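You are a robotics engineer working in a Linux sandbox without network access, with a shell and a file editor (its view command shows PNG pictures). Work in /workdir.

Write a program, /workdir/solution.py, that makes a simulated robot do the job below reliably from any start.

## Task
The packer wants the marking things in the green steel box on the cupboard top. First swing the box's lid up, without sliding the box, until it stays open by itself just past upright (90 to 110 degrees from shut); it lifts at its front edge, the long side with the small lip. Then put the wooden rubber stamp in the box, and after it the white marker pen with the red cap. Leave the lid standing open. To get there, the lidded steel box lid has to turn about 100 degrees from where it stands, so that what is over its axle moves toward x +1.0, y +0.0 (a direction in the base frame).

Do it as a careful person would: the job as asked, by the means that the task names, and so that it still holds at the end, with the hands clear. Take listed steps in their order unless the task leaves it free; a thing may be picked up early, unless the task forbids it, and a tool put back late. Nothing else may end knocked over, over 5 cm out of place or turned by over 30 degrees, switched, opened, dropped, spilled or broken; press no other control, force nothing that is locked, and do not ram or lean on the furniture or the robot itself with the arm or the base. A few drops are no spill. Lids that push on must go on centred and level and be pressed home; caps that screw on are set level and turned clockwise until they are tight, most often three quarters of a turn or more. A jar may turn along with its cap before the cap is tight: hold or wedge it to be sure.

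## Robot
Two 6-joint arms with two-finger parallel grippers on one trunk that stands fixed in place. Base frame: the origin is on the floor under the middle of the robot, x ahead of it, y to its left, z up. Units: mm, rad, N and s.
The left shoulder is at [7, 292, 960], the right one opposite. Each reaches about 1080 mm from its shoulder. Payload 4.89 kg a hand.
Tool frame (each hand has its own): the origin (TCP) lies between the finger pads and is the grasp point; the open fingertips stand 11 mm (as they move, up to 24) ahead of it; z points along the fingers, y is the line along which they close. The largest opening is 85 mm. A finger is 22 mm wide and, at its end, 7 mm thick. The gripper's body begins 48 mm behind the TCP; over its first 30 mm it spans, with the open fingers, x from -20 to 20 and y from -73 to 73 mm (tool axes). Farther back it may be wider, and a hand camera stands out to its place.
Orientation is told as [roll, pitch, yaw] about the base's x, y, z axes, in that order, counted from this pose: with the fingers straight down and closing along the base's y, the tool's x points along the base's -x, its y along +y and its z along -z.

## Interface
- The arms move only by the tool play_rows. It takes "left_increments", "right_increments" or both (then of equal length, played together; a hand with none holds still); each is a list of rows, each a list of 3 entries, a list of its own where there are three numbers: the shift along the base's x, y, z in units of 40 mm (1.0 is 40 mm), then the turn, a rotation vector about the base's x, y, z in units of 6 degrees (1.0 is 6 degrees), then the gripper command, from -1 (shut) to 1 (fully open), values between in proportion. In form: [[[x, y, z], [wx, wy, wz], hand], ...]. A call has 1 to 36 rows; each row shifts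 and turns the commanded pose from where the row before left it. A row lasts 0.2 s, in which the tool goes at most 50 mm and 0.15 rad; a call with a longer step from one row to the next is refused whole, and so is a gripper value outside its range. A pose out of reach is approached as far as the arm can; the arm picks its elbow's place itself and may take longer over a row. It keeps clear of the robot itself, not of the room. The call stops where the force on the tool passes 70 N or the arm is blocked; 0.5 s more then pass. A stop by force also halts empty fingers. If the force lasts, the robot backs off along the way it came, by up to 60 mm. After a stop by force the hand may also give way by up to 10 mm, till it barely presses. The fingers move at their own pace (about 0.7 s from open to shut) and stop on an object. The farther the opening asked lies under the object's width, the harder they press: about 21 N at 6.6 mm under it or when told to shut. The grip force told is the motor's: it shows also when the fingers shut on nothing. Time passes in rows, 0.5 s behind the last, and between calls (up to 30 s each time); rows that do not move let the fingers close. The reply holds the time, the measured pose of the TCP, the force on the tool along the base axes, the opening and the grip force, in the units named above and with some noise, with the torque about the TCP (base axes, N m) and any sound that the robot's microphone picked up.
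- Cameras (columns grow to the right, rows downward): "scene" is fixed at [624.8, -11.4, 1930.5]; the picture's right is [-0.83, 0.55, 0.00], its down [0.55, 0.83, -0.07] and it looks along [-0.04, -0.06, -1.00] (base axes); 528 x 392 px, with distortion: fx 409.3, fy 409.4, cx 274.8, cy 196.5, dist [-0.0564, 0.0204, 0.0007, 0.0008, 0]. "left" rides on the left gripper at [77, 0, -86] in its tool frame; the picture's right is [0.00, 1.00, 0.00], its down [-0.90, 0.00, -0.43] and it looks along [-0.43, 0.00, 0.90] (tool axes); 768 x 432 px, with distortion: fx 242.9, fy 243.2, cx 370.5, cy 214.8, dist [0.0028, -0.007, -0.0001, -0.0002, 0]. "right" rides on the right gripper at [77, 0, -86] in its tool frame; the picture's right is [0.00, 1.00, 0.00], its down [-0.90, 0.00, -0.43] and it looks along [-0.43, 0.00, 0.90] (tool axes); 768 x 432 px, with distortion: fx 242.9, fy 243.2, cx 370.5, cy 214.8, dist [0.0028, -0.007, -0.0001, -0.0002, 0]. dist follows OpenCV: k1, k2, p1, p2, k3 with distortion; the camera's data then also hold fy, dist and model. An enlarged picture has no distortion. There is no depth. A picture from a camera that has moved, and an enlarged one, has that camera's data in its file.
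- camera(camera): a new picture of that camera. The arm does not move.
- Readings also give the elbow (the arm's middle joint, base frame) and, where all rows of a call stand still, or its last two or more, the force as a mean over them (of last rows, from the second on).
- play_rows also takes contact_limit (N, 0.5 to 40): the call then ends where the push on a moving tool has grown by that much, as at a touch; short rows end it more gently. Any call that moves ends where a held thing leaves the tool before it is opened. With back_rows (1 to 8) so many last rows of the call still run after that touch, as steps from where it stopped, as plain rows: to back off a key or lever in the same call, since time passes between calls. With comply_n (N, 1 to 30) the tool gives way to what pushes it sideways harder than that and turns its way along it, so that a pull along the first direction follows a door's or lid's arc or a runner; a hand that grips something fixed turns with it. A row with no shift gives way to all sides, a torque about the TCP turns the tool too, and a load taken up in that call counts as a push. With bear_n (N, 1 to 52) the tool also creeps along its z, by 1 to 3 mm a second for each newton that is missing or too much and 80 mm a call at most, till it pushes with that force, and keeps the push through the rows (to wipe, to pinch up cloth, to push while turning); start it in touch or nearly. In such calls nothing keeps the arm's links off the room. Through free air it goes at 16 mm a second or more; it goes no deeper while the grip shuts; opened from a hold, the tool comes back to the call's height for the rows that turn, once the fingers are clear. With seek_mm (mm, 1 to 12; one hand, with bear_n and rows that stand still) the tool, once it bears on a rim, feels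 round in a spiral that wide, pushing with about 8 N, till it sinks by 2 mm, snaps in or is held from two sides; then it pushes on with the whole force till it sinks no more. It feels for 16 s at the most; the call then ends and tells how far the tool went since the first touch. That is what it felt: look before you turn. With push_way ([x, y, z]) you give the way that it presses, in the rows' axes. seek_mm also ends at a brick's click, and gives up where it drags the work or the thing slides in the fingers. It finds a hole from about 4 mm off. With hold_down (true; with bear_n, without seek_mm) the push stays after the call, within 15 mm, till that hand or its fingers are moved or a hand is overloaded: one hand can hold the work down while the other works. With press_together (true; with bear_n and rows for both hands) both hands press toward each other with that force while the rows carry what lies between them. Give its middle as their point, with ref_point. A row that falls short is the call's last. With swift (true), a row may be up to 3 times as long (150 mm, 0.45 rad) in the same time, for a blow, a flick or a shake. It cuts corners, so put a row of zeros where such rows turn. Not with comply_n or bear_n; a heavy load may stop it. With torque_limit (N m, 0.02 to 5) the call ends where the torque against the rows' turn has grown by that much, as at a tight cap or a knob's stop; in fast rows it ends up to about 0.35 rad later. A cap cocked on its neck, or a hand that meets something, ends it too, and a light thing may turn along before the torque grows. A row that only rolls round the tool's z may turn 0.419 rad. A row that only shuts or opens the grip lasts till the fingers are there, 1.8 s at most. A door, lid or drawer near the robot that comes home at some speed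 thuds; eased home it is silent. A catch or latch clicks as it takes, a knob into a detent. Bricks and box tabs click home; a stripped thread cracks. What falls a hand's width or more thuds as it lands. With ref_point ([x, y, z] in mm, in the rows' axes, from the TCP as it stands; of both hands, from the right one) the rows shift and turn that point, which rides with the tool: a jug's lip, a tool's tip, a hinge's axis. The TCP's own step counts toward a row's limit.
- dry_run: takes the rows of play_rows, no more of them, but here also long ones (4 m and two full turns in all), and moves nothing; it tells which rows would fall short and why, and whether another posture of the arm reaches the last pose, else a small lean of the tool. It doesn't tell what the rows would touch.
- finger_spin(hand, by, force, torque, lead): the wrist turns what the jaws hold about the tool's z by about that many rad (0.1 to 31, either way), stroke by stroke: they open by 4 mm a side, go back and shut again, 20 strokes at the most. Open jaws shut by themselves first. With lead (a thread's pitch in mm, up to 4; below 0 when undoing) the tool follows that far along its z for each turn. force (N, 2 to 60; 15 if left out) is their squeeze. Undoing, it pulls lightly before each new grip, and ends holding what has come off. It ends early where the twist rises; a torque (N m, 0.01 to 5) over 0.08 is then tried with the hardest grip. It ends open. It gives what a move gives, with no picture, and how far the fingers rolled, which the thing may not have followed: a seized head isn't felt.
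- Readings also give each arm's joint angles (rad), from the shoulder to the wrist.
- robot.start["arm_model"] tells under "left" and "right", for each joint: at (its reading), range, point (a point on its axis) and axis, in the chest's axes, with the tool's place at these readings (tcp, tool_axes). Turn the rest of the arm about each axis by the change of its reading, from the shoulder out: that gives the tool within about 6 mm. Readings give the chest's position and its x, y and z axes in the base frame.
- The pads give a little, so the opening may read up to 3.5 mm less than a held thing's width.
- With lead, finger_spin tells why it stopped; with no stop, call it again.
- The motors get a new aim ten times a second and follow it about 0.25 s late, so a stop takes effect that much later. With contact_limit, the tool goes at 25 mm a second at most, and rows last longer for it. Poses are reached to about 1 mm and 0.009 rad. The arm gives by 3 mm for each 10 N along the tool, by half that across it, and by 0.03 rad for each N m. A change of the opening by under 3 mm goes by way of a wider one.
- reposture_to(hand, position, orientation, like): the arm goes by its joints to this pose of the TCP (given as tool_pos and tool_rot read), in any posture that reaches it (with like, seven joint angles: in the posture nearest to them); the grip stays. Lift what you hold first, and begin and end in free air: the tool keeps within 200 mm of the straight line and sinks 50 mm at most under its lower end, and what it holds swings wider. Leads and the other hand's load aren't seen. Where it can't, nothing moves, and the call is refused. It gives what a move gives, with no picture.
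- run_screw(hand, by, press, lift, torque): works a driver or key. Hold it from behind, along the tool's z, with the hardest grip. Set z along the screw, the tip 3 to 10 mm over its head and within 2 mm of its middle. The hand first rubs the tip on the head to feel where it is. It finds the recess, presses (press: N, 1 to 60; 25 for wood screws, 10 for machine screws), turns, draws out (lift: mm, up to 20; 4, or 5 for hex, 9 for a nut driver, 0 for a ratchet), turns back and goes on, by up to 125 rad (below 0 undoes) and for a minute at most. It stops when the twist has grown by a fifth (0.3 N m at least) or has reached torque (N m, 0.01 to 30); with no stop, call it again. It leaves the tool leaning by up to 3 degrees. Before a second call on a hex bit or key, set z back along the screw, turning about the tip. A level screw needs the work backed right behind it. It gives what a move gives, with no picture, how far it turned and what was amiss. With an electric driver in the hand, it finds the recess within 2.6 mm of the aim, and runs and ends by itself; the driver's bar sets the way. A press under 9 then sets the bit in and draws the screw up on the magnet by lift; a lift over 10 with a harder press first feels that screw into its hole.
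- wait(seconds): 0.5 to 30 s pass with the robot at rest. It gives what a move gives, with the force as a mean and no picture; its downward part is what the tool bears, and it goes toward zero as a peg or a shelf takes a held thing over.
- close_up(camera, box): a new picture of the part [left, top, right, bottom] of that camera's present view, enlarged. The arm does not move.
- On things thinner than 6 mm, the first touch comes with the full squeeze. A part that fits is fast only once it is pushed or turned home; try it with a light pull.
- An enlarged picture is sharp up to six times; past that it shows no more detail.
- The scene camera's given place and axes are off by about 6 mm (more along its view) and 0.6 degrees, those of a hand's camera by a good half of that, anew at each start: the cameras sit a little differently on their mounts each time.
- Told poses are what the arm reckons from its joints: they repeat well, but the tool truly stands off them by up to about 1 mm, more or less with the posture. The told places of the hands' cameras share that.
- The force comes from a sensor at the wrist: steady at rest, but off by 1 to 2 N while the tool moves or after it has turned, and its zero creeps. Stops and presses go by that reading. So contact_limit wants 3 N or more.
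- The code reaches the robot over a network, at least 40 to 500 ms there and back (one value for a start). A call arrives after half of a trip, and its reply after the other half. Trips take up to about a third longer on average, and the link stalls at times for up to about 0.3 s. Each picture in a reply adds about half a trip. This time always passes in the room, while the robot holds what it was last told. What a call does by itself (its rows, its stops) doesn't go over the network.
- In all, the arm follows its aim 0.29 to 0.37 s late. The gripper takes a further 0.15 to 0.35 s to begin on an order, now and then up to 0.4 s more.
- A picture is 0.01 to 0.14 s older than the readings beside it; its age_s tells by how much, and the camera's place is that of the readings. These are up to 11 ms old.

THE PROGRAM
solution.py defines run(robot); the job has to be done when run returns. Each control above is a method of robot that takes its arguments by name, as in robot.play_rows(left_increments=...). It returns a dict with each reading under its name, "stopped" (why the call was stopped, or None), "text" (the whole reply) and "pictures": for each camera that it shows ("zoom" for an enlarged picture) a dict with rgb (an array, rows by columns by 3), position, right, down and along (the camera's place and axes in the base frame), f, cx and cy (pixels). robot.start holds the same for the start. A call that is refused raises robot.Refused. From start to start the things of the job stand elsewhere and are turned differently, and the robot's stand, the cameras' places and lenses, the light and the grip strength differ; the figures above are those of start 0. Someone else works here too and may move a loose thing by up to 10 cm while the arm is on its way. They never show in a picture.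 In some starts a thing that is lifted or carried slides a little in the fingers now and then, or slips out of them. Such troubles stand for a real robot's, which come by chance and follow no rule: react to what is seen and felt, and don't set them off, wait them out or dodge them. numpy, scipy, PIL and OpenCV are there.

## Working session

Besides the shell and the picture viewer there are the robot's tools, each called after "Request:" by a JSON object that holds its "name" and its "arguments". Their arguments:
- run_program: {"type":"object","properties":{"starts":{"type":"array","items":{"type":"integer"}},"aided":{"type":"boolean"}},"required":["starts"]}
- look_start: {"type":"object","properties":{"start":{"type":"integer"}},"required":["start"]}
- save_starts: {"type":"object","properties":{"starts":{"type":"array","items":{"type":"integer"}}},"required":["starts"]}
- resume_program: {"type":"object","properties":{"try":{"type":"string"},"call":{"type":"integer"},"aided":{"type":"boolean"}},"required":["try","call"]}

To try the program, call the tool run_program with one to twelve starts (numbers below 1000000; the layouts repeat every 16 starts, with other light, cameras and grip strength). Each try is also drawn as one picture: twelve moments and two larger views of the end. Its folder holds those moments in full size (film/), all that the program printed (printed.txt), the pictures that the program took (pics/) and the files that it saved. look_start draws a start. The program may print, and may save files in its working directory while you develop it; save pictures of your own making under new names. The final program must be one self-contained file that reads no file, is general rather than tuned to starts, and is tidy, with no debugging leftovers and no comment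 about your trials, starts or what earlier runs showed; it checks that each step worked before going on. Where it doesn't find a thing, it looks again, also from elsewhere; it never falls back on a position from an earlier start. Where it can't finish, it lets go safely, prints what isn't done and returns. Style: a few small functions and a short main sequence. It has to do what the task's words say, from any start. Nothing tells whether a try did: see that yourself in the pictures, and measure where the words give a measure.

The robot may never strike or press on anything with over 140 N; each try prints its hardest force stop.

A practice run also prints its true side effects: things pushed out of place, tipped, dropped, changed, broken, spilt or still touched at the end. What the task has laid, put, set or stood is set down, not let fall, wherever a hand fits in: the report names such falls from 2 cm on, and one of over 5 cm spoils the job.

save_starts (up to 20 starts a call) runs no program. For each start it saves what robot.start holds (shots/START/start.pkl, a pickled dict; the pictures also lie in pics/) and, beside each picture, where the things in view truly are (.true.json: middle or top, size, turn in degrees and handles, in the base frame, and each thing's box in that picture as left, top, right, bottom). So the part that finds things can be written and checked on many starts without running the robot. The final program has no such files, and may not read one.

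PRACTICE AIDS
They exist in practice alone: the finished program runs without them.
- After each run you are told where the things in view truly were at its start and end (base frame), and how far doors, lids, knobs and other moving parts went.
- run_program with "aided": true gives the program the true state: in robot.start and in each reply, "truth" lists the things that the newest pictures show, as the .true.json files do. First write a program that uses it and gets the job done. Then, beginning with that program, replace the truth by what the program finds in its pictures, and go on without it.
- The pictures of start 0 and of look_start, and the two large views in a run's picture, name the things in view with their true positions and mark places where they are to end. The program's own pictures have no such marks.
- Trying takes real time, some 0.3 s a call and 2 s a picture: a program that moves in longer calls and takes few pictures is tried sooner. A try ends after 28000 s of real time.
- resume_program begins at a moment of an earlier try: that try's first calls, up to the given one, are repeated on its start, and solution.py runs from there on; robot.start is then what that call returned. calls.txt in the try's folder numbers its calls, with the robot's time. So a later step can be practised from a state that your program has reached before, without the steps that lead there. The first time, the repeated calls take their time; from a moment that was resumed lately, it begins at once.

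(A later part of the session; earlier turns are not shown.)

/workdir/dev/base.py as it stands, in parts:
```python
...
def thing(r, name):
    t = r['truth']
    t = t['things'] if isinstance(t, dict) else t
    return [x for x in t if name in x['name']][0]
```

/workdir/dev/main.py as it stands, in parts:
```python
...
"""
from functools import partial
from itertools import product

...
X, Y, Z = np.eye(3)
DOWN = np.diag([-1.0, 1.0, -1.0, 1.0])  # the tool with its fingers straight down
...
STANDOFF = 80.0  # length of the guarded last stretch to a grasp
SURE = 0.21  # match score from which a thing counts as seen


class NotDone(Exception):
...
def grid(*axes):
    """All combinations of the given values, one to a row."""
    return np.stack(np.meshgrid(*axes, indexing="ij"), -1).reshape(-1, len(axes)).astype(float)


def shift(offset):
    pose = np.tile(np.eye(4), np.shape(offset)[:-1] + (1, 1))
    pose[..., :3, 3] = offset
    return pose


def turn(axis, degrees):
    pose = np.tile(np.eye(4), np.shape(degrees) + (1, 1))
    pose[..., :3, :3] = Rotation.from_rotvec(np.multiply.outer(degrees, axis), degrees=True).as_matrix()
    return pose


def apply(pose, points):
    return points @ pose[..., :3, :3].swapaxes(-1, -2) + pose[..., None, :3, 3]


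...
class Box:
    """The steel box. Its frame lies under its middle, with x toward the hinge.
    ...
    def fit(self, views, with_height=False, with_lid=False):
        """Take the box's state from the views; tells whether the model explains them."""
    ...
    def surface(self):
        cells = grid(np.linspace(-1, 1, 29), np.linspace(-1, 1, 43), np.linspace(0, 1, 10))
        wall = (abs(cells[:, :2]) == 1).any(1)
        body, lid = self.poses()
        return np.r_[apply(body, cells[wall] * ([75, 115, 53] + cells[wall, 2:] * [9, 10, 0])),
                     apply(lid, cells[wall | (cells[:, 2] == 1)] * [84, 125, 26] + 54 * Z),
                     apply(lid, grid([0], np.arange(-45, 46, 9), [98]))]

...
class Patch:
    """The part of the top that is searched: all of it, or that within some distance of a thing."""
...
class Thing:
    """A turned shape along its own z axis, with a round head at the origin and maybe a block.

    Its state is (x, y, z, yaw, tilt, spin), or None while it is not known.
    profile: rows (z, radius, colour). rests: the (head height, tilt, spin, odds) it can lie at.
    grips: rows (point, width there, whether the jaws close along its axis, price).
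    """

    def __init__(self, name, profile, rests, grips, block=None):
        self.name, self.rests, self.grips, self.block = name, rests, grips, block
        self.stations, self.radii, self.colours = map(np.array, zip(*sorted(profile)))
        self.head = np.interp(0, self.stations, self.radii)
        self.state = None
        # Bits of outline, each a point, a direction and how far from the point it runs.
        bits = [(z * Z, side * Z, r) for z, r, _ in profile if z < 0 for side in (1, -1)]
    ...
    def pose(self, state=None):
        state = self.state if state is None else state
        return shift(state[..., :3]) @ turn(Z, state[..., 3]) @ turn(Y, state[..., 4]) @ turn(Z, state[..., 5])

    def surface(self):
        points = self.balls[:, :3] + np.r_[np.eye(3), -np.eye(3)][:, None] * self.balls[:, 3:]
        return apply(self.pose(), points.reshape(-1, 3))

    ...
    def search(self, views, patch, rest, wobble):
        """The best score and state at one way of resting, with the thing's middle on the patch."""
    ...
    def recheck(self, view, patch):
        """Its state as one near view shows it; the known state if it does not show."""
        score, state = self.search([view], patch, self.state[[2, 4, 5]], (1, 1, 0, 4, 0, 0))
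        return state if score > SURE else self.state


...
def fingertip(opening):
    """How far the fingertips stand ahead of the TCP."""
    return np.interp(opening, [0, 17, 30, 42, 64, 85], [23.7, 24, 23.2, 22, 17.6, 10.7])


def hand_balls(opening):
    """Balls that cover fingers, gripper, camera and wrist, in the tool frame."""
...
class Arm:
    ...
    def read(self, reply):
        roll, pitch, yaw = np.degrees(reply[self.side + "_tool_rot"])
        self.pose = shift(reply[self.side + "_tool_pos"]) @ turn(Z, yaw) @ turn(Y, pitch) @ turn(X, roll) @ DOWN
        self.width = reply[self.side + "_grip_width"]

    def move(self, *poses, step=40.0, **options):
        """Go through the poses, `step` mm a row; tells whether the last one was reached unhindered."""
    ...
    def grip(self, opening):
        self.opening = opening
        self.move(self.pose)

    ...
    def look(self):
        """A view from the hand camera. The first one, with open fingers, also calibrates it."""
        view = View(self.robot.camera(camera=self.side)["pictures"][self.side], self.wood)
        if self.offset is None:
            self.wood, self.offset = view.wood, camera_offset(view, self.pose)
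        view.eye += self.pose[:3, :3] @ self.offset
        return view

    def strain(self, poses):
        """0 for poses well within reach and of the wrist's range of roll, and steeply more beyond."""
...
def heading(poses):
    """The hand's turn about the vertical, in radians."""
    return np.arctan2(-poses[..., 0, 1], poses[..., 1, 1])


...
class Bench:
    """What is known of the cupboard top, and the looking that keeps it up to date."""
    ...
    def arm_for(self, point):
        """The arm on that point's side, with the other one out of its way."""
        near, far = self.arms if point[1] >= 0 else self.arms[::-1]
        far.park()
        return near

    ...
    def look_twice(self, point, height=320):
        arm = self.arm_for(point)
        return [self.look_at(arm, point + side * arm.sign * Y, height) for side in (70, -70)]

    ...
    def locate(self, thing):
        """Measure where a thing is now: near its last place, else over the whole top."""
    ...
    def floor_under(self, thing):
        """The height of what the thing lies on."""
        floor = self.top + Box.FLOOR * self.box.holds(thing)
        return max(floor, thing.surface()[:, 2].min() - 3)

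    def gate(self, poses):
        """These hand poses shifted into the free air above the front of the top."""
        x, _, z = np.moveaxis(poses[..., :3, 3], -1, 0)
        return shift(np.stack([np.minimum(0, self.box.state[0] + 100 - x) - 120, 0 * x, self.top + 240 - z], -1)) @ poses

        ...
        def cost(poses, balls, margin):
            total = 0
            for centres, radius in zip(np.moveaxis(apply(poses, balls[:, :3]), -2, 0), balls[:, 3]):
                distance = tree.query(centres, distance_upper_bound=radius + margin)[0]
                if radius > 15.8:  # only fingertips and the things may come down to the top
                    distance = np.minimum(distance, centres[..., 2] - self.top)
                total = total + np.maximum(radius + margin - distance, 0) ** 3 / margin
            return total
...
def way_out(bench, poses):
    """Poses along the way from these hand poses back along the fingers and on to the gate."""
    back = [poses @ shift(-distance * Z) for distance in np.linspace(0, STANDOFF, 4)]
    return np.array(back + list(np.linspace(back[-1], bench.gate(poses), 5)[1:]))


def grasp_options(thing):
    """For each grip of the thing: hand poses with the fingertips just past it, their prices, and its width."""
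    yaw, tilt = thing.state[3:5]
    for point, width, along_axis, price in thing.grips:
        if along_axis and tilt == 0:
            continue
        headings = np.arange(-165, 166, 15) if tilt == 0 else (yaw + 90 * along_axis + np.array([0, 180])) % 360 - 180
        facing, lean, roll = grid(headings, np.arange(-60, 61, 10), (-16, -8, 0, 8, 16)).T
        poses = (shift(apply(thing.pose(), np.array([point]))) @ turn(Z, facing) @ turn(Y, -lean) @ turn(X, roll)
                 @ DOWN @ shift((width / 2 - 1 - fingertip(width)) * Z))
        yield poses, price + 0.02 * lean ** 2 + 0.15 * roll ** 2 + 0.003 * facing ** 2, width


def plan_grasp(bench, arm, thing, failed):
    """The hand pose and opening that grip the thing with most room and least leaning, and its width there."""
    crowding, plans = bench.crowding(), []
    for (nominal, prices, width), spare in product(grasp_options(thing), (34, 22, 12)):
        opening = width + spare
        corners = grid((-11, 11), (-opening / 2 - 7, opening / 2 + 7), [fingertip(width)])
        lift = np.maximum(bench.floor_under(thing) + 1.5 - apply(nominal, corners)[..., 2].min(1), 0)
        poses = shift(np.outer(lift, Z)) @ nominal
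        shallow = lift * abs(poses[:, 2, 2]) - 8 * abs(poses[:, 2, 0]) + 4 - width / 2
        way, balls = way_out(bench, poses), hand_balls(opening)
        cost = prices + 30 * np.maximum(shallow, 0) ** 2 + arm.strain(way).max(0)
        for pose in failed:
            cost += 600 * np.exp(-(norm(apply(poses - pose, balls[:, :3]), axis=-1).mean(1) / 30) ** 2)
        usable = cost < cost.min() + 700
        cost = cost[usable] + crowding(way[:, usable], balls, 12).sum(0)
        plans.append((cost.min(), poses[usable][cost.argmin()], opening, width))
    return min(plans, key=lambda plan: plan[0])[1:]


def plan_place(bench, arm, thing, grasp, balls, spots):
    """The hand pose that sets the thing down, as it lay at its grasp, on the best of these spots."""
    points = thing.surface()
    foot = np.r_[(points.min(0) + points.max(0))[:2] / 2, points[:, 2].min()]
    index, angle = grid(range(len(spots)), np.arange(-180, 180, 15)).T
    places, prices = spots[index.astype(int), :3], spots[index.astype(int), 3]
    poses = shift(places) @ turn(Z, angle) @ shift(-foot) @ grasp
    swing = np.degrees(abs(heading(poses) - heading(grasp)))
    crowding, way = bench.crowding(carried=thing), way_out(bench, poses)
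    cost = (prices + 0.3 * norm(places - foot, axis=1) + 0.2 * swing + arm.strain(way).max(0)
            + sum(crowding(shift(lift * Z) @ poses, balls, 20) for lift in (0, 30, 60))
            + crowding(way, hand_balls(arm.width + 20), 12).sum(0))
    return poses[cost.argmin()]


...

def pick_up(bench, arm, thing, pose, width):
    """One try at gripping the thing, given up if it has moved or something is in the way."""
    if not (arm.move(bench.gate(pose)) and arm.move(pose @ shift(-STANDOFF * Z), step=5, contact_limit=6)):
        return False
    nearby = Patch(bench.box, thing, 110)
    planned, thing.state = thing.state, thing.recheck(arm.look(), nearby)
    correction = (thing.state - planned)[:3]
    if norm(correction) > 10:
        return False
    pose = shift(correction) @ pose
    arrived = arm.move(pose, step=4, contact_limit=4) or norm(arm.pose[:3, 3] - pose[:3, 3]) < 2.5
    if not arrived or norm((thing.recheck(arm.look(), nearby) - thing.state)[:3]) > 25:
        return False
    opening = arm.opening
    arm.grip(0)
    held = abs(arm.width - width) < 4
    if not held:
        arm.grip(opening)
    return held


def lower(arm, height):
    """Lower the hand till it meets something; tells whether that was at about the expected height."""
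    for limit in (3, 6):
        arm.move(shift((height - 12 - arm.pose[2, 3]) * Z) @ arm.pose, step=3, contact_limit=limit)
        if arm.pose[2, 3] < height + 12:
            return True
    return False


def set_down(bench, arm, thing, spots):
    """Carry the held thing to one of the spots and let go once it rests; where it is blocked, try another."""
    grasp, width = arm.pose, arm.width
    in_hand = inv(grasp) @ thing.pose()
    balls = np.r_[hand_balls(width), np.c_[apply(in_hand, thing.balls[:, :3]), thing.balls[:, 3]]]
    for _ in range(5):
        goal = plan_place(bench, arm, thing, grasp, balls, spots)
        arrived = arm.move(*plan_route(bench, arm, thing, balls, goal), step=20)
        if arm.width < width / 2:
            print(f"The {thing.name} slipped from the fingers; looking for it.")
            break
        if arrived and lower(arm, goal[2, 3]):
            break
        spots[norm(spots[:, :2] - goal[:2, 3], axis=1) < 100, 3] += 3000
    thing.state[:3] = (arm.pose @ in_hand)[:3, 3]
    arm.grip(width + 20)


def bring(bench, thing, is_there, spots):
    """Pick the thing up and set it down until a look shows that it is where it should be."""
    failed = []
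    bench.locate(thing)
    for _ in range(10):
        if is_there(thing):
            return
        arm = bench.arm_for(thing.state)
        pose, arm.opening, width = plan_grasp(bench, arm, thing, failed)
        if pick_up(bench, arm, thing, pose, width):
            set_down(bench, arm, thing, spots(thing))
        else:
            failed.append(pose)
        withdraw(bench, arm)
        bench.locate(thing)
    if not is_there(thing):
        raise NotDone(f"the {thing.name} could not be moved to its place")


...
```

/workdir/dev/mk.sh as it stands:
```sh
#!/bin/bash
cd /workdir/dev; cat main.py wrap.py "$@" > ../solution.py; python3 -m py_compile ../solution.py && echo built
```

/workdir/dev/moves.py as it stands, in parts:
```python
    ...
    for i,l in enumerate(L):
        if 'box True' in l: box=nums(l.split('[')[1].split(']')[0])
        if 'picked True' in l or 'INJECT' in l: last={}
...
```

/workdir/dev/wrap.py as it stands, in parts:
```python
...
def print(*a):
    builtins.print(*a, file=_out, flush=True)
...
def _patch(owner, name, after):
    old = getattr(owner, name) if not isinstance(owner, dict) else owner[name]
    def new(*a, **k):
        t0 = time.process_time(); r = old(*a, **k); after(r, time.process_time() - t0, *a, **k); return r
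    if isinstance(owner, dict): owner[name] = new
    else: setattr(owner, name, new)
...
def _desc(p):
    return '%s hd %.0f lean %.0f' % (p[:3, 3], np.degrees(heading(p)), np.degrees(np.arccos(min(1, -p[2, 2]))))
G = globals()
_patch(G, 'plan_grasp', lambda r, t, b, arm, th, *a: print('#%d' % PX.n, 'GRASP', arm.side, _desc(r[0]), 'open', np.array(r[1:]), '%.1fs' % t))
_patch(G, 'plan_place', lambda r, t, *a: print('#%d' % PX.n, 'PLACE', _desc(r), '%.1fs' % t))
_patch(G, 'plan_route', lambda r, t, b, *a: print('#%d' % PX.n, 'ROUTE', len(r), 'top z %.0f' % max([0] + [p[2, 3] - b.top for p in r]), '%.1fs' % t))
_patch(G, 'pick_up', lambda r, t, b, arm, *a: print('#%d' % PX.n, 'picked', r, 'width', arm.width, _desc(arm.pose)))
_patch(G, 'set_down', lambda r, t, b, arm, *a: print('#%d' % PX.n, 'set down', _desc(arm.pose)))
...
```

```bash
cd /workdir/dev; python3 - <<'EOF'
import glob,re,numpy as np
E=[]
for f in sorted(glob.glob('/workdir/runs/0[123]*/dev.txt')):
    L=[l for l in open(f) if 'box True' in l and 'err' in l]
    if len(L)>2: E.append(float(re.search(r'array\(\[(.*?)\]',L[-1])[1].split(',')[2]))
print(len(E),np.percentile(E,[0,5,25,50,75,95,100]))
s=open('main.py').read()
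def rep(a,b,n=1):
    global s
    assert s.count(a)==n,(a,s.count(a))
    s=s.replace(a,b)
rep('''    """The hand pose and opening that grip the thing with most room and least leaning, and its width there."""
    crowding, plans = bench.crowding(), []
''','''    """The grip with most room and least leaning: its cost, hand pose, opening and the thing's width there."""
    everything, others, plans = bench.crowding(), bench.crowding(carried=thing), []
''')
rep('''        opening = width + spare
        corners = grid((-11, 11), (-opening / 2 - 7, opening / 2 + 7), [fingertip(width)])
        lift = np.maximum(bench.floor_under(thing) + 1.5 - apply(nominal, corners)[..., 2].min(1), 0)
        poses = shift(np.outer(lift, Z)) @ nominal
        shallow = lift * abs(poses[:, 2, 2]) - 8 * abs(poses[:, 2, 0]) + 4 - width / 2
''','''        opening, *closing = width + spare * np.array([1, 0.5, 0])
        corners = np.concatenate([grid((-11, 11), (-gap / 2 - 7, gap / 2 + 7), [fingertip(gap)]) for gap in (opening, width)])
        lift = np.maximum(bench.floor_under(thing) - apply(nominal, corners)[..., 2].min(1), 0)
        poses = shift(np.outer(lift, Z)) @ nominal
        shallow = lift * abs(poses[:, 2, 2]) - 8 * abs(poses[:, 2, 0]) + 5 - width / 2
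''')
rep('''        cost = cost[usable] + crowding(way[:, usable], balls, 12).sum(0)
        plans.append((cost.min(), poses[usable][cost.argmin()], opening, width))
    return min(plans, key=lambda plan: plan[0])[1:]
''','''        cost = (cost[usable] + everything(way[:, usable], balls, 12).sum(0)
                + sum(others(poses[usable], hand_balls(gap), 5) for gap in closing))
        plans.append((cost.min(), poses[usable][cost.argmin()], opening, width))
    return min(plans, key=lambda plan: plan[0])
''')
rep("pose[:3, 3]) < 2.5\n","pose[:3, 3]) < 4\n")
rep('''    """Carry the held thing to one of the spots and let go once it rests; where it is blocked, try another."""''',
'''    """Carry the held thing to one of the spots and let go once it rests; tells whether it stayed in the hand."""''')
rep('''        if arm.width < width / 2:
            print(f"The {thing.name} slipped from the fingers; looking for it.")
            break
        if arrived and lower(arm, goal[2, 3]):
            break
        spots[norm(spots[:, :2] - goal[:2, 3], axis=1) < 100, 3] += 3000
    thing.state[:3] = (arm.pose @ in_hand)[:3, 3]
    arm.grip(width + 20)
''','''        if arm.width < width / 2 or (arrived and lower(arm, goal[2, 3])):
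            break
        spots[norm(spots[:, :2] - goal[:2, 3], axis=1) < 100, 3] += 3000
    kept = arm.width > width / 2
    if not kept:
        print(f"The {thing.name} slipped from the fingers; looking for it.")
    thing.state[:3] = (arm.pose @ in_hand)[:3, 3]
    arm.grip(width + 20)
    return kept
''')
rep('''    """Pick the thing up and set it down until a look shows that it is where it should be."""
    failed = []
    bench.locate(thing)
    for _ in range(10):
        if is_there(thing):
            return
        arm = bench.arm_for(thing.state)
        pose, arm.opening, width = plan_grasp(bench, arm, thing, failed)
        if pick_up(bench, arm, thing, pose, width):
            set_down(bench, arm, thing, spots(thing))
        else:
            failed.append(pose)
''','''    """Pick the thing up and set it down until a look shows that it is where it should be.

    A thing that only fell there is set down anew, if the hand has room to take it.
    """
    failed, fell = [], False
    bench.locate(thing)
    for _ in range(10):
        arm = bench.arm_for(thing.state)
        cost, pose, arm.opening, width = plan_grasp(bench, arm, thing, failed)
        if is_there(thing) and not (fell and cost < ROOMY):
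            return
        picked = pick_up(bench, arm, thing, pose, width)
        fell = picked and not set_down(bench, arm, thing, spots(thing))
        if not picked:
            failed.append(pose)
''')
rep('''SURE = 0.21  # match score from which a thing counts as seen
''','''SURE = 0.21  # match score from which a thing counts as seen
ROOMY = 400.0  # cost of a grip up to which the hand has room all round
''')
open('main.py','w').write(s)
w=open('wrap.py').read()
w=w.replace("""_desc(r[0]), 'open', np.array(r[1:]), '%.1fs' % t))""","""_desc(r[1]), 'open', np.array(r[2:]), 'cost %.0f roll %.0f' % (r[0], np.degrees(np.arcsin(r[1][2, 1]))), '%.1fs' % t))""")
open('wrap.py','w').write(w)
EOF
cat > t6.py <<'EOF'
import numpy as np, main as M, time
np.set_printoptions(precision=1,suppress=True,linewidth=200)
class R: start={'arm_model':{'left':{'point':[[60,420,0]]},'right':{'point':[[60,-420,0]]}},'chest position':[0,0,960],**{s+k:v for s in('left','right') for k,v in(('_tool_rot',[0,0,0]),('_tool_pos',[400,0,1200]),('_grip_width',85))}}
b=M.Bench(R); b.box=M.Box(np.array([800.,0,850])); b.box.state[4]=105; b.clutter=np.zeros((1,3)); b.stamp.state=np.array([820,-65,916,0,0,0.])
def show(th,st,tag):
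    th.state=np.array(st,float); arm=b.arms[int(st[1]<0)]
    c,p,o,w=M.plan_grasp(b,arm,th,[])
    loc=(np.linalg.inv(th.pose())@p@M.shift(M.fingertip(w)*M.Z))[:3,3]
    tree=M.cKDTree(b.box.surface()); B=M.hand_balls(o); cl=(tree.query(M.apply(p,B[:,:3]))[0]-B[:,3]).min()
    print(tag,'cost %.0f hd %.0f lean %.0f roll %.0f open %.0f tip'%(c,np.degrees(M.heading(p)),np.degrees(np.arcsin(-p[2,0])),np.degrees(np.arcsin(p[2,1])),o),loc,'clear %.1f'%cl)
def mk(x,y,yaw,z=859): return [800+x+58.5*np.cos(np.radians(yaw)),y+58.5*np.sin(np.radians(yaw)),z,yaw,90,0]
for x,y,yaw in [(0,240,180),(0,183,180),(0,168,180),(0,160,180),(0,153,180),(27,155,180),(68,156,180),(-30,153,180),(0,145,180),(-41,149,-159),(-18,155,-161),(-34,153,-164),(-29,168,-167)]: show(b.marker,mk(x,y,yaw),('out',x,y,yaw))
for x,y,yaw in [(0,50,-136),(-4,43,165),(7,59,-148),(13,69,-149),(0,97,-171),(6,69,-159),(-50,40,90),(50,40,90),(30,30,100),(0,80,180)]: show(b.marker,mk(x,y,yaw),('in',x,y,yaw))
b.marker.state=None
for x,y,yaw,z,t,s in [(0,-40,0,912,0,0),(-40,-92,0,912,0,0),(0,-60,30,866,90,90),(20,-40,120,866,90,90),(-40,-70,200,866,90,90),(30,-20,0,866,108,0)]: show(b.stamp,[800+x,y,z,yaw,t,s],('stamp',x,y,yaw,t))
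EOF
export OMP_NUM_THREADS=1 OPENBLAS_NUM_THREADS=1; python3 t6.py
```

```text
92 [-1.4   -0.9   -0.2    0.4    1.1    1.645  2.1  ]
('out', 0, 240, 180) cost 0 hd -0 lean -0 roll 0 open 51 tip [  7.5   0.  -58. ] clear 47.6
('out', 0, 183, 180) cost 13 hd -0 lean -0 roll -8 open 39 tip [  6.8   1.  -58. ] clear 9.5
('out', 0, 168, 180) cost 96 hd -3 lean 10 roll -16 open 39 tip [  1.5   2.1 -59.3] clear 3.8
('out', 0, 160, 180) cost 296 hd 3 lean -10 roll -16 open 29 tip [  2.    2.1 -71.7] clear -0.7
('out', 0, 153, 180) cost 948 hd -3 lean 10 roll -16 open 29 tip [  2.    2.1 -59.3] clear -6.3
('out', 27, 155, 180) cost 667 hd -3 lean 10 roll -16 open 29 tip [  2.    2.1 -74.3] clear -4.8
('out', 68, 156, 180) cost 569 hd -3 lean 10 roll -16 open 29 tip [  2.    2.1 -74.3] clear -4.0
('out', -30, 153, 180) cost 259 hd -10 lean 40 roll -12 open 29 tip [ -2.1   2.1 -17.6] clear 5.8
('out', 0, 145, 180) cost 1389 hd 8 lean 30 roll 14 open 51 tip [ -1.1  -2.1 -46.6] clear -3.5
('out', -41, 149, -159) cost 118 hd 27 lean -20 roll -15 open 39 tip [  -0.1    2.1 -100.5] clear 7.4
('out', -18, 155, -161) cost 92 hd 25 lean -20 roll -15 open 39 tip [ -0.1   2.1 -85.5] clear 6.3
('out', -34, 153, -164) cost 129 hd 22 lean -20 roll -15 open 39 tip [  -0.1    2.1 -100.5] clear 5.8
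('out', -29, 168, -167) cost 56 hd 19 lean -20 roll -15 open 39 tip [ -0.1   2.1 -70.5] clear 10.2
('in', 0, 50, -136) cost 6 hd 44 lean -0 roll 0 open 51 tip [  5.   0. -58.] clear 26.5
('in', -4, 43, 165) cost 1 hd -15 lean -0 roll 0 open 51 tip [  5.   0. -58.] clear 21.0
('in', 7, 59, -148) cost 3 hd 32 lean -0 roll 0 open 51 tip [  5.  -0. -58.] clear 12.1
('in', 13, 69, -149) cost 6 hd 31 lean 10 roll 0 open 39 tip [  3.1   0.  -59.3] clear 10.2
('in', 0, 97, -171) cost 508 hd 19 lean 40 roll 12 open 29 tip [ -6.1  -2.1 -32.6] clear 0.9
('in', 6, 69, -159) cost 13 hd 21 lean 10 roll 0 open 39 tip [  3.1  -0.  -44.3] clear 11.5
('in', -50, 40, 90) cost 589 hd -98 lean 30 roll -14 open 29 tip [ -5.    2.1 -61.6] clear -1.3
('in', 50, 40, 90) cost 589 hd 98 lean -30 roll -14 open 29 tip [ -5.   -2.1 -61.6] clear -1.3
('in', 30, 30, 100) cost 48 hd -76 lean 30 roll 7 open 39 tip [ -2.4  -1.  -61.7] clear 10.2
('in', 0, 80, 180) cost 108 hd 10 lean 40 roll 12 open 29 tip [ -6.1  -2.1 -62.6] clear 7.8
('stamp', 0, -40, 0, 0) cost 0 hd -0 lean -0 roll 0 open 65 tip [  0.    0.  -14.7] clear 39.4
('stamp', -40, -92, 0, 0) cost 29 hd -60 lean -0 roll -8 open 53 tip [ -1.8  -1.  -14.5] clear 7.8
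('stamp', 0, -60, 30, 90) cost 6 hd 30 lean -0 roll 0 open 53 tip [  0. -12.   0.] clear 9.0
('stamp', 20, -40, 120, 90) cost 15 hd -60 lean 10 roll 0 open 53 tip [  0.  -10.1  -2.5] clear 11.3
('stamp', -40, -70, 200, 90) cost 36 hd 21 lean -10 roll -8 open 53 tip [ 2.  -7.   2.5] clear 5.9
('stamp', 30, -20, 0, 108) cost 0 hd -0 lean -0 roll 0 open 65 tip [11.4  0.   3.7] clear 31.1
```

```bash
cd /workdir/dev; sed -i 's/+ sum(others(poses\[usable\], hand_balls(gap), 5) for gap in closing))/+ 3 * sum(others(poses[usable], hand_balls(gap), 3) for gap in closing))/' main.py; export OMP_NUM_THREADS=1 OPENBLAS_NUM_THREADS=1; python3 t6.py | head -13
cat > wall.py <<'EOF'

# ---- test: the marker is first laid close along the box's wall; the stamp is left out
_rng = []
def prelude(px):
    _rng.append(np.random.default_rng(int(px.start['pictures']['scene']['rgb'].sum())))
_sd, _once, _put = set_down, [], put_in_box
def set_down(bench, arm, thing, spots):
    if _once or thing is not bench.marker: return _sd(bench, arm, thing, spots)
    _once.append(1); r = _rng[0]
    mid = apply(thing.pose(), -58.5 * Z[None])[0]
    target = bench.box.state[:3] + [r.uniform(-30, 70), r.uniform(151, 160), mid[2] - bench.top]
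    goal = shift(target) @ turn(X, -28) @ shift(-mid) @ arm.pose
    arm.move(shift(25 * Z) @ arm.pose, shift(25 * Z) @ goal, step=15)
    arm.move(goal, step=3, contact_limit=3)
    thing.state[:3] += target - mid
    arm.grip(arm.width + 9); print('LAID', target - bench.box.state[:3], arm.pose[:3, 3] - goal[:3, 3])
    return True
def put_in_box(bench, thing):
    if thing is bench.marker: _put(bench, thing)
def final_check(bench):
    bench.box.fit(bench.look_twice(bench.box.state[:3], 400), with_lid=True)
EOF
./mk.sh wall.py
```

```text
('out', 0, 240, 180) cost 0 hd -0 lean -0 roll 0 open 51 tip [  7.5   0.  -58. ] clear 47.6
('out', 0, 183, 180) cost 13 hd -0 lean -0 roll -8 open 39 tip [  6.8   1.  -58. ] clear 9.5
('out', 0, 168, 180) cost 96 hd -3 lean 10 roll -16 open 39 tip [  1.5   2.1 -59.3] clear 3.8
('out', 0, 160, 180) cost 290 hd 3 lean -10 roll -16 open 29 tip [  2.    2.1 -71.7] clear -0.7
('out', 0, 153, 180) cost 1339 hd -3 lean 10 roll -16 open 29 tip [  2.    2.1 -59.3] clear -6.3
('out', 27, 155, 180) cost 806 hd -3 lean 10 roll -16 open 29 tip [  2.    2.1 -74.3] clear -4.8
('out', 68, 156, 180) cost 634 hd -3 lean 10 roll -16 open 29 tip [  2.    2.1 -74.3] clear -4.0
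('out', -30, 153, 180) cost 259 hd -10 lean 40 roll -12 open 29 tip [ -2.1   2.1 -17.6] clear 5.8
('out', 0, 145, 180) cost 2025 hd -0 lean -0 roll 16 open 51 tip [  3.7  -2.1 -73. ] clear -4.6
('out', -41, 149, -159) cost 118 hd 27 lean -20 roll -15 open 39 tip [  -0.1    2.1 -100.5] clear 7.4
('out', -18, 155, -161) cost 92 hd 25 lean -20 roll -15 open 39 tip [ -0.1   2.1 -85.5] clear 6.3
('out', -34, 153, -164) cost 129 hd 22 lean -20 roll -15 open 39 tip [  -0.1    2.1 -100.5] clear 5.8
('out', -29, 168, -167) cost 56 hd 19 lean -20 roll -15 open 39 tip [ -0.1   2.1 -70.5] clear 10.2
built
```

Request:
{"name": "run_program", "arguments": {"starts": [119,120,121], "aided": true}}

```text
start 119: the program ran to its end; ended at 333 s after 153 calls; force stops 0; side effects: marker pen was let fall 5 cm into its place; picture: runs/038_start119/film.png
truly, at the start (base frame, mm): lidded steel box lid middle [848.0, 0.0, 926.0], turned to -0.0 degrees (shut 0.0, open 105.0); rubber stamp middle [949.0, -431.0, 889.0], turned -180.0 degrees; marker pen middle [850.0, 240.0, 859.0], turned -180.0 degrees
truly, at the end (base frame, mm): lidded steel box lid middle [980.0, -6.0, 984.0], turned to 105.0 degrees (shut 0.0, open 105.0); rubber stamp middle [949.0, -431.0, 889.0], turned -180.0 degrees; cash box top [850.0, -7.0, 854.0], turned -90.0 degrees; marker pen middle [840.0, 132.0, 859.0], turned 177.0 degrees
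truly, parts that move: lidded steel box lid turns from 0 (shut) to 105 (open) degrees: -0 at the start, -0 to 105 on the way, 105 at the end; kitchen scale tare button slides from 0 (shut) to 2 (open) mm: -0 at the start, -0 to -0 on the way, -0 at the end; right packing cupboard door turns from 0 (shut) to 108 (open) degrees: 0 at the start, 0 to 0 on the way, 0 at the end; left packing cupboard door turns from 0 (shut) to 108 (open) degrees: 0 at the start, 0 to 0 on the way, 0 at the end

start 120: the program ran to its end; ended at 217 s after 90 calls; force stops 0; side effects: none; picture: runs/038_start120/film.png
truly, at the start (base frame, mm): lidded steel box lid middle [798.0, -50.0, 926.0], turned to -0.0 degrees (shut 0.0, open 105.0); rubber stamp middle [957.0, -422.0, 889.0], turned -20.0 degrees; marker pen middle [800.0, 190.0, 859.0], turned 180.0 degrees
truly, at the end (base frame, mm): lidded steel box lid middle [930.0, -50.0, 984.0], turned to 105.0 degrees (shut 0.0, open 105.0); rubber stamp middle [957.0, -422.0, 889.0], turned -20.0 degrees; cash box top [800.0, -50.0, 854.0], turned -90.0 degrees; marker pen middle [796.0, -26.0, 862.0], turned 109.0 degrees
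truly, parts that move: lidded steel box lid turns from 0 (shut) to 105 (open) degrees: -0 at the start, -0 to 105 on the way, 105 at the end; kitchen scale tare button slides from 0 (shut) to 2 (open) mm: -0 at the start, -0 to -0 on the way, -0 at the end; right packing cupboard door turns from 0 (shut) to 108 (open) degrees: 0 at the start, 0 to 0 on the way, 0 at the end; left packing cupboard door turns from 0 (shut) to 108 (open) degrees: 0 at the start, 0 to 0 on the way, 0 at the end

start 121: the program ran to its end; ended at 383 s after 149 calls; force stops 0; side effects: none; picture: runs/038_start121/film.png
truly, at the start (base frame, mm): lidded steel box lid middle [798.0, 0.0, 926.0], turned to -0.0 degrees (shut 0.0, open 105.0); rubber stamp middle [837.0, -178.0, 889.0], turned 159.0 degrees; marker pen middle [800.0, 240.0, 859.0], turned 180.0 degrees
truly, at the end (base frame, mm): lidded steel box lid middle [931.0, 0.0, 984.0], turned to 105.0 degrees (shut 0.0, open 105.0); rubber stamp middle [837.0, -178.0, 889.0], turned 159.0 degrees; cash box top [801.0, 1.0, 854.0], turned -90.0 degrees; marker pen middle [861.0, 144.0, 860.0], turned 178.0 degrees
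truly, parts that move: lidded steel box lid turns from 0 (shut) to 105 (open) degrees: -0 at the start, -0 to 105 on the way, 105 at the end; kitchen scale tare button slides from 0 (shut) to 2 (open) mm: -0 at the start, -0 to -0 on the way, -0 at the end; right packing cupboard door turns from 0 (shut) to 108 (open) degrees: 0 at the start, 0 to 0 on the way, 0 at the end; left packing cupboard door turns from 0 (shut) to 108 (open) degrees: 0 at the start, 0 to 0 on the way, 0 at the end
```

```bash
cd /workdir/dev; for s in 119 120 121; do echo == $s; grep -v "recheck\|box True\|ROUTE\|set down\|clutter" ../runs/038_start$s/dev.txt | sed -n '/LAID/,$p' | sed 's/ pen//; s/  */ /g; s/stopped in row//; s/(left hand): the force on the tool changed by as much as//' | cut -c1-150 | head -24; done
```

```text
== 119
LAID [-13.5 154.2 9. ] [-0.2 0.2 7.3]
#56 find marker [0.62, 0.28, 0.54] [777.3 149. 858.4 178.9 90. 0. ] err [-1.3 -0.1 -1.6] true [837. 148. 860.] tilt 36 yaw 179.0 
#56 GRASP left [778.2 153.5 876. ] hd -13 lean 52 open [29. 17.] cost 985 roll -10 0.3s
 #60 STOP left  21  [772.6 154.3 882.4] F [0.2, -0.1, -0.5] w 29.2
#60 picked False width 29.2 [772.6 154.3 882.4] hd -13 lean 52
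#66 find marker [0.61, 0.29, 0.6] [777.5 148.7 858.4 178.4 90. 0. ] err [-1. -0.9 -1.6] true [837. 148. 860.] tilt 36 yaw 179.0 
#66 GRASP left [778.5 153.2 876. ] hd -14 lean 52 open [29. 17.] cost 1652 roll -10 0.2s
#72 picked True width 18.5 [781.4 153.8 877.1] hd -14 lean 52
#72 PLACE [836.6 41.9 881.4] hd -74 lean 52 1.1s
 #73 STOP left  14 (left hand): the held thing left the tool; the commanded [781.1 151.7 957. ] F [-1.4, 0.5, -1.1] w 0.0
The marker slipped from the fingers; looking for it.
#80 find marker [0.65, 0.31, 0.62] [781.3 136.1 858.4 178. 90. 0. ] err [-0.2 2. -0.6] true [840. 132. 859.] tilt 162 yaw 177.0 
#80 GRASP left [861.2 128.7 879.4] hd 6 lean 34 open [51. 17.] cost 1239 roll 14 0.3s
 #84 STOP left  20  [857.7 129.6 884.1] F [-0.3, 0.0, 0.6] w 51.2
#84 picked False width 51.2 [857.7 129.6 884.1] hd 6 lean 34
#90 find marker [0.65, 0.31, 0.51] [782.1 136.1 858.4 177.6 90. 0. ] err [ 0.6 1.6 -0.6] true [840. 132. 859.] tilt 162 yaw 177.0 
#90 GRASP left [817. 130. 879.4] hd 6 lean 34 open [51. 17.] cost 1391 roll 14 0.2s
 #94 STOP left  20  [811. 128.9 884.2] F [-0.1, 0.0, 0.3] w 51.2
#94 picked False width 51.2 [811. 128.9 884.2] hd 5 lean 34
#100 find marker [0.65, 0.31, 0.54] [782.6 135.5 858.4 178.6 90. 0. ] err [ 1.1 2.1 -0.6] true [840. 132. 859.] tilt 162 yaw 177.0 
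#100 GRASP left [882.7 128.5 879.2] hd 1 lean 19 open [51. 17.] cost 1405 roll 16 0.3s
 #104 STOP left  21  [880.5 130. 883.6] F [0.4, -0.8, 0.9] w 51.7
#104 picked False width 51.7 [880.5 130. 883.6] hd 1 lean 19
#110 find marker [0.66, 0.3, 0.62] [781.1 136. 858.4 179. 90. 0. ] err [-0.4 2.9 -0.6] true [840. 132. 859.] tilt 162 yaw 177.0 
== 120
LAID [ 30.7 159.1 9. ] [ 0.3 -0.1 5.6]
#57 find marker [0.63, 0.29, 0.56] [ 775.5 103.7 860. -180.3 90. 0. ] err [ 1. -2.6 1. ] true [833. 106. 859.] tilt 0 yaw -180.0 
#57 GRASP left [830.7 108. 880.8] hd -3 lean 19 open [29. 17.] cost 811 roll -16 0.3s
#62 picked False width 29.2 [828.7 108.7 881.2] hd -3 lean 19
#68 find marker [0.61, 0.26, 0.49] [ 849.2 109. 860. -171.1 90. 0. ] err [-1. -2. 2.] true [908. 120. 858.] tilt 36 yaw -170.0 
#68 GRASP left [898. 121.2 881. ] hd 1 lean 34 open [29. 17.] cost 210 roll -14 0.3s
#74 picked True width 17.2 [895.8 121.8 880.6] hd 1 lean 33
#74 PLACE [795.9 -12.6 884.9] hd -74 lean 33 1.2s
 #77 STOP left  12  [795.7 -11.8 884.8] F [-0.5, 0.3, 0.5] w 17.2
#84 find marker [0.63, 0.33, 0.65] [780.2 29.9 860. 106.2 90. 0. ] err [ 0.5 -0.3 -2. ] true [796. -26. 862.] tilt 36 yaw 109.0 
#84 GRASP left [796.3 -25.8 879. ] hd -74 lean 0 open [51. 17.] cost 16 roll 0 0.3s
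Done: put the marker in the box
Done: check the result
END {'rubber stamp': ([957.0, -422.0, 889.0], 0), 'marker': ([796.0, -26.0, 862.0], 36)}
calls 90 clock 216.8
== 121
LAID [ 61.8 151.1 9. ] [ 0.1 -1.1 7.1]
#57 find marker [0.63, 0.3, 0.55] [800.3 144. 858.7 178. 90. 0. ] err [-2.2 -2. -1.3] true [861. 144. 860.] tilt 36 yaw 178.0 
#57 GRASP left [840.4 138.1 879.5] hd 1 lean 19 open [51. 17.] cost 1885 roll 16 0.3s
 #61 STOP left  21  [839.3 135.9 884.7] F [0.3, -1.4, -0.7] w 51.1
#61 picked False width 51.1 [839.3 135.9 884.7] hd 1 lean 19
#67 find marker [0.64, 0.3, 0.51] [ 800.1 144. 858.7 -182.4 90. 0. ] err [-2.4 -2.4 -1.3] true [861. 144. 860.] tilt 36 yaw 178.0 
#67 GRASP left [805. 139.3 879.8] hd 6 lean 34 open [51. 17.] cost 2115 roll 14 0.2s
 #71 STOP left  20  [800.4 137.3 890.7] F [0.7, -2.5, -0.8] w 51.6
#71 picked False width 51.6 [800.4 137.3 890.7] hd 6 lean 34
#77 find marker [0.64, 0.29, 0.48] [ 800.4 144.4 858.7 -181.2 90. 0. ] err [-2.1 -0.8 -1.3] true [861. 144. 860.] tilt 36 yaw 178.0 
#77 GRASP left [813.3 139.6 878.1] hd -1 lean 16 open [51. 17.] cost 2390 roll 16 0.2s
 #82 STOP left  20  [813.4 137. 888. ] F [-0.2, -1.1, -0.3] w 51.1
#82 picked False width 51.1 [813.4 137. 888. ] hd -2 lean 16
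#88 find marker [0.64, 0.29, 0.52] [800.5 144.5 858.7 178.1 90. 0. ] err [-2. -1.4 -1.3] true [861. 144. 860.] tilt 36 yaw 178.0 
#88 GRASP left [850.4 138.3 879.8] hd 6 lean 34 open [51. 17.] cost 2578 roll 14 0.2s
 #92 STOP left  20  [846.1 137. 890.1] F [0.2, -0.4, -0.6] w 51.1
#92 picked False width 51.1 [846.1 137. 890.1] hd 6 lean 34
#98 find marker [0.63, 0.29, 0.54] [800.1 145.5 858.7 177.9 90. 0. ] err [-2.5 -0.7 -1.3] true [861. 144. 860.] tilt 36 yaw 178.0 
#98 GRASP left [847.7 139.2 878.5] hd -172 lean 43 open [51. 17.] cost 2837 roll -12 0.5s
 #102 STOP left  21  [845.8 136.5 882.6] F [-0.3, -0.3, 0.7] w 51.1
#102 picked False width 51.1 [845.8 136.5 882.6] hd -172 lean 43
#108 find marker [0.63, 0.3, 0.51] [ 800.8 144.2 858.7 -181.2 90. 0. ] err [-1.7 -1. -1.3] true [861. 144. 860.] tilt 36 yaw 178.0 
#108 GRASP left [803.5 139.6 878.5] hd -171 lean 43 open [51. 17.] cost 2915 roll -12 0.3s
 #112 STOP left  21  [798.2 136.4 882.7] F [0.7, -0.6, 0.3] w 51.1
```

```bash
cd /workdir/dev; cp main.py main_v4.py; python3 - <<'EOF'
s=open('main.py').read()
def rep(a,b,n=1):
    global s
    assert s.count(a)==n,(a,s.count(a))
    s=s.replace(a,b)
rep("from functools import partial\n","from collections import namedtuple\nfrom functools import partial\n")
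rep("ROOMY = 400.0  # cost of a grip up to which the hand has room all round\n","""WEAK = 200.0  # extra cost of a grip that is good only for sliding a thing along the top

Grip = namedtuple("Grip", "cost pose opening width firm")
""")
rep('''    grips: rows (point, width there, whether the jaws close along its axis, price).
''','''    grips: rows (point, width there, whether the jaws close along its axis, price).
''')
a=s.index("def grasp_options(thing):"); b=s.index("def plan_place(")
s=s[:a]+'''def grasp_options(thing):
    """For each grip: hand poses with the fingertips just past it, their prices, its width, and its lever."""
    yaw, tilt = thing.state[3:5]
    for point, width, along_axis, price in thing.grips:
        if along_axis and tilt == 0:
            continue
        headings = np.arange(-165, 166, 15) if tilt == 0 else (yaw + 90 * along_axis + np.array([0, 180])) % 360 - 180
        facing, lean, roll = grid(headings, np.arange(-60, 61, 10), (-30, -16, -8, 0, 8, 16, 30)).T
        poses = (shift(apply(thing.pose(), np.array([point]))) @ turn(Z, facing) @ turn(Y, -lean) @ turn(X, roll)
                 @ DOWN @ shift((width / 2 - 1 - fingertip(width)) * Z))
        prices = price + 0.02 * lean ** 2 + 0.15 * roll ** 2 + 0.003 * facing ** 2
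        yield poses, prices, width, abs(point[2] - thing.middle[2])


def plan_grasp(bench, arm, thing, failed):
    """The grip with most room and least leaning that is unlike the failed ones."""
    everything, others, grips = bench.crowding(), bench.crowding(carried=thing), []
    for (nominal, prices, width, lever), spare in product(grasp_options(thing), (34, 22, 12)):
        opening, *closing = width + spare * np.array([1, 0.5, 0])
        tips = np.concatenate([grid((-11, 11), (-gap / 2 - 7, gap / 2 + 7), [fingertip(gap)]) for gap in (opening, width)])
        lift = np.maximum(bench.floor_under(thing) - apply(nominal, tips)[..., 2].min(1), 0)
        poses = nominal @ shift(np.outer(lift / nominal[:, 2, 2], Z))
        depth = (1 - width / 2) * poses[:, 2, 2] + 7 * abs(poses[:, 2, 0]) - lift
        firm = (depth > 2.5) & (lever < 40)
        way, balls = way_out(bench, poses), hand_balls(opening)
        cost = prices + WEAK * ~firm + 25 * np.maximum(4.5 * firm - depth, 0) ** 2 + arm.strain(way).max(0)
        for pose in failed:
            cost += 600 * np.exp(-(norm(apply(poses - pose, balls[:, :3]), axis=-1).mean(1) / 30) ** 2)
        usable = cost < cost.min() + 700
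        cost = (cost[usable] + everything(way[:, usable], balls, 12).sum(0)
                + 3 * sum(others(poses[usable], hand_balls(gap), 3) for gap in closing))
        grips.append(Grip(cost.min(), poses[usable][cost.argmin()], opening, width, firm[usable][cost.argmin()]))
    return min(grips, key=lambda grip: grip.cost)


'''+s[b:]
a=s.index("def pick_up("); b=s.index("def lower(")
s=s[:a]+'''def take_hold(bench, arm, thing, grip):
    """One try at gripping the thing, given up if it has moved or something is in the way."""
    arm.opening = grip.opening
    if not (arm.move(bench.gate(grip.pose)) and arm.move(grip.pose @ shift(-STANDOFF * Z), step=5, contact_limit=6)):
        return False
    nearby = Patch(bench.box, thing, 110)
    planned, thing.state = thing.state, thing.recheck(arm.look(), nearby)
    correction = (thing.state - planned)[:3]
    if norm(correction) > 10:
        return False
    pose = shift(correction) @ grip.pose
    arrived = arm.move(pose, step=4, contact_limit=4) or norm(arm.pose[:3, 3] - pose[:3, 3]) < 4
    if not arrived or norm((thing.recheck(arm.look(), nearby) - thing.state)[:3]) > 25:
        return False
    arm.grip(0)
    held = abs(arm.width - grip.width) < 4
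    if not held:
        arm.grip(grip.opening)
    return held


def slide_clear(bench, arm, thing, grip):
    """Slide a weakly held thing along the top, away from what leaves no room for a firm grip."""
    steps = shift(45 * turn(Z, np.arange(0, 360, 15))[:, :3, 0] + 1.5 * Z)
    crowding, places = bench.crowding(carried=thing), steps @ thing.pose()
    toward_edge = np.maximum(bench.box.state[0] - 30 - (places @ shift(thing.middle))[:, 0, 3], 0)
    cost = (crowding(places, thing.balls, 70) + 20 * toward_edge ** 2
            + 10 * crowding(steps @ arm.pose, hand_balls(grip.opening), 12))
    arm.move(steps[cost.argmin()] @ arm.pose, step=5, contact_limit=5)
    arm.grip(grip.opening)


'''+s[b:]
rep('''        cost, pose, arm.opening, width = plan_grasp(bench, arm, thing, failed)
        if is_there(thing) and not (fell and cost < ROOMY):
            return
        picked = pick_up(bench, arm, thing, pose, width)
        fell = picked and not set_down(bench, arm, thing, spots(thing))
        if not picked:
            failed.append(pose)
''','''        grip = plan_grasp(bench, arm, thing, failed)
        if is_there(thing) and not (fell and grip.cost < WEAK):
            return
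        fell = False
        if not take_hold(bench, arm, thing, grip):
            failed.append(grip.pose)
        elif grip.firm:
            fell = not set_down(bench, arm, thing, spots(thing))
        else:
            slide_clear(bench, arm, thing, grip)
''')
open('main.py','w').write(s)
w=open('wrap.py').read()
w=w.replace("np.array(r[2:])","np.array(r[2:], float)").replace("_patch(G, 'pick_up'","_patch(G, 'slide_clear', lambda r, t, b, arm, *a: print('#%d' % PX.n, 'SLID', _desc(arm.pose)))\n_patch(G, 'take_hold'")
open('wrap.py','w').write(w)
t=open('t6.py').read()
t=t.replace("c,p,o,w=M.plan","t0=time.time(); c,p,o,w,f=M.plan").replace("'clear %.1f'%cl","'clear %.1f'%cl,f,'%.1fs'%(time.time()-t0)").replace("(0,145,180),","(0,145,180),(0,140,180),(0,134,180),(0,128,180),")
open('t6.py','w').write(t)
EOF
export OMP_NUM_THREADS=1 OPENBLAS_NUM_THREADS=1; python3 t6.py
```

```text
('out', 0, 240, 180) cost 0 hd -0 lean -0 roll 0 open 51 tip [  7.5   0.  -58. ] clear 47.6 True 0.2s
('out', 0, 183, 180) cost 13 hd -0 lean -0 roll -8 open 39 tip [  6.8   1.  -58. ] clear 9.6 True 0.2s
('out', 0, 168, 180) cost 114 hd -0 lean -0 roll -16 open 39 tip [  3.3   1.  -58. ] clear 4.1 True 0.3s
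('out', 0, 160, 180) cost 261 hd -3 lean 10 roll -16 open 29 tip [  2.    0.6 -58.3] clear 0.8 True 0.2s
('out', 0, 153, 180) cost 393 hd -0 lean -0 roll -30 open 29 tip [ -1.1  -0.6 -73. ] clear 10.7 False 0.2s
('out', 27, 155, 180) cost 392 hd -0 lean -0 roll -30 open 29 tip [ -1.1  -0.6 -73. ] clear 12.3 False 0.2s
('out', 68, 156, 180) cost 393 hd -0 lean -0 roll -30 open 29 tip [ -1.1  -0.6 -73. ] clear 10.8 False 0.2s
('out', -30, 153, 180) cost 317 hd -12 lean 50 roll -10 open 29 tip [ -2.8  -1.2 -24.7] clear 7.6 True 0.3s
('out', 0, 145, 180) cost 496 hd -16 lean 30 roll -26 open 29 tip [ -5.3  -3.5 -55. ] clear 4.5 False 0.2s
('out', 0, 140, 180) cost 729 hd -24 lean 50 roll -19 open 29 tip [-5.9 -5.3 -5.9] clear 2.7 False 0.2s
('out', 0, 134, 180) cost 1102 hd -0 lean -0 roll 16 open 51 tip [  3.7  -1.1 -28. ] clear 6.9 True 0.3s
('out', 0, 128, 180) cost 352 hd 5 lean 40 roll 6 open 51 tip [  0.3  -0.1 -73.2] clear 2.6 True 0.4s
('out', -41, 149, -159) cost 189 hd 24 lean -10 roll -16 open 29 tip [  2.    0.6 -87.7] clear 4.4 True 0.4s
('out', -18, 155, -161) cost 155 hd 22 lean -10 roll -16 open 29 tip [  2.    0.6 -87.7] clear 8.7 True 0.4s
('out', -34, 153, -164) cost 184 hd 19 lean -10 roll -16 open 29 tip [  2.    0.6 -87.7] clear 4.7 True 0.3s
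('out', -29, 168, -167) cost 60 hd 16 lean -20 roll -8 open 39 tip [  3.2   0.5 -86.8] clear 6.3 True 0.3s
('in', 0, 50, -136) cost 6 hd 44 lean -0 roll 0 open 51 tip [  5.   0. -58.] clear 26.5 True 0.4s
('in', -4, 43, 165) cost 1 hd -15 lean -0 roll 0 open 51 tip [  5.   0. -58.] clear 21.0 True 0.2s
('in', 7, 59, -148) cost 3 hd 32 lean -0 roll 0 open 51 tip [  5.  -0. -58.] clear 12.1 True 0.4s
('in', 13, 69, -149) cost 7 hd 31 lean 10 roll 0 open 39 tip [  3.1   0.  -58.5] clear 10.6 True 0.4s
('in', 0, 97, -171) cost 410 hd 17 lean 30 roll 14 open 29 tip [ -5.    1.7 -25.1] clear 5.4 False 0.3s
('in', 6, 69, -159) cost 14 hd 21 lean 10 roll 0 open 39 tip [  3.1  -0.  -43.5] clear 11.7 True 0.4s
('in', -50, 40, 90) cost 427 hd -93 lean 10 roll -16 open 29 tip [ -2.   -0.6 -57.6] clear 2.8 False 0.4s
('in', 50, 40, 90) cost 427 hd 93 lean -10 roll -16 open 29 tip [ -2.    0.6 -57.6] clear 2.8 False 0.4s
('in', 30, 30, 100) cost 78 hd -80 lean 10 roll 0 open 39 tip [  3.1   0.  -28.5] clear 6.6 True 0.4s
('in', 0, 80, 180) cost 223 hd -0 lean -0 roll 8 open 29 tip [  2.7  -0.4 -73. ] clear 2.5 True 0.4s
('stamp', 0, -40, 0, 0) cost 0 hd -0 lean -0 roll 0 open 65 tip [  0.    0.  -14.7] clear 39.4 True 0.5s
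('stamp', -40, -92, 0, 0) cost 29 hd -60 lean -0 roll -8 open 53 tip [ -1.8  -1.  -14.5] clear 7.8 True 0.4s
('stamp', 0, -60, 30, 90) cost 6 hd 30 lean -0 roll 0 open 53 tip [  0. -12.   0.] clear 9.0 True 0.2s
('stamp', 20, -40, 120, 90) cost 15 hd -60 lean 10 roll 0 open 53 tip [  0.  -10.1  -1.8] clear 11.7 True 0.2s
('stamp', -40, -70, 200, 90) cost 23 hd 21 lean -10 roll -8 open 53 tip [ 1.  -7.   1.2] clear 7.1 True 0.2s
('stamp', 30, -20, 0, 108) cost 0 hd -0 lean -0 roll 0 open 65 tip [11.4  0.   3.7] clear 31.1 True 0.2s
```

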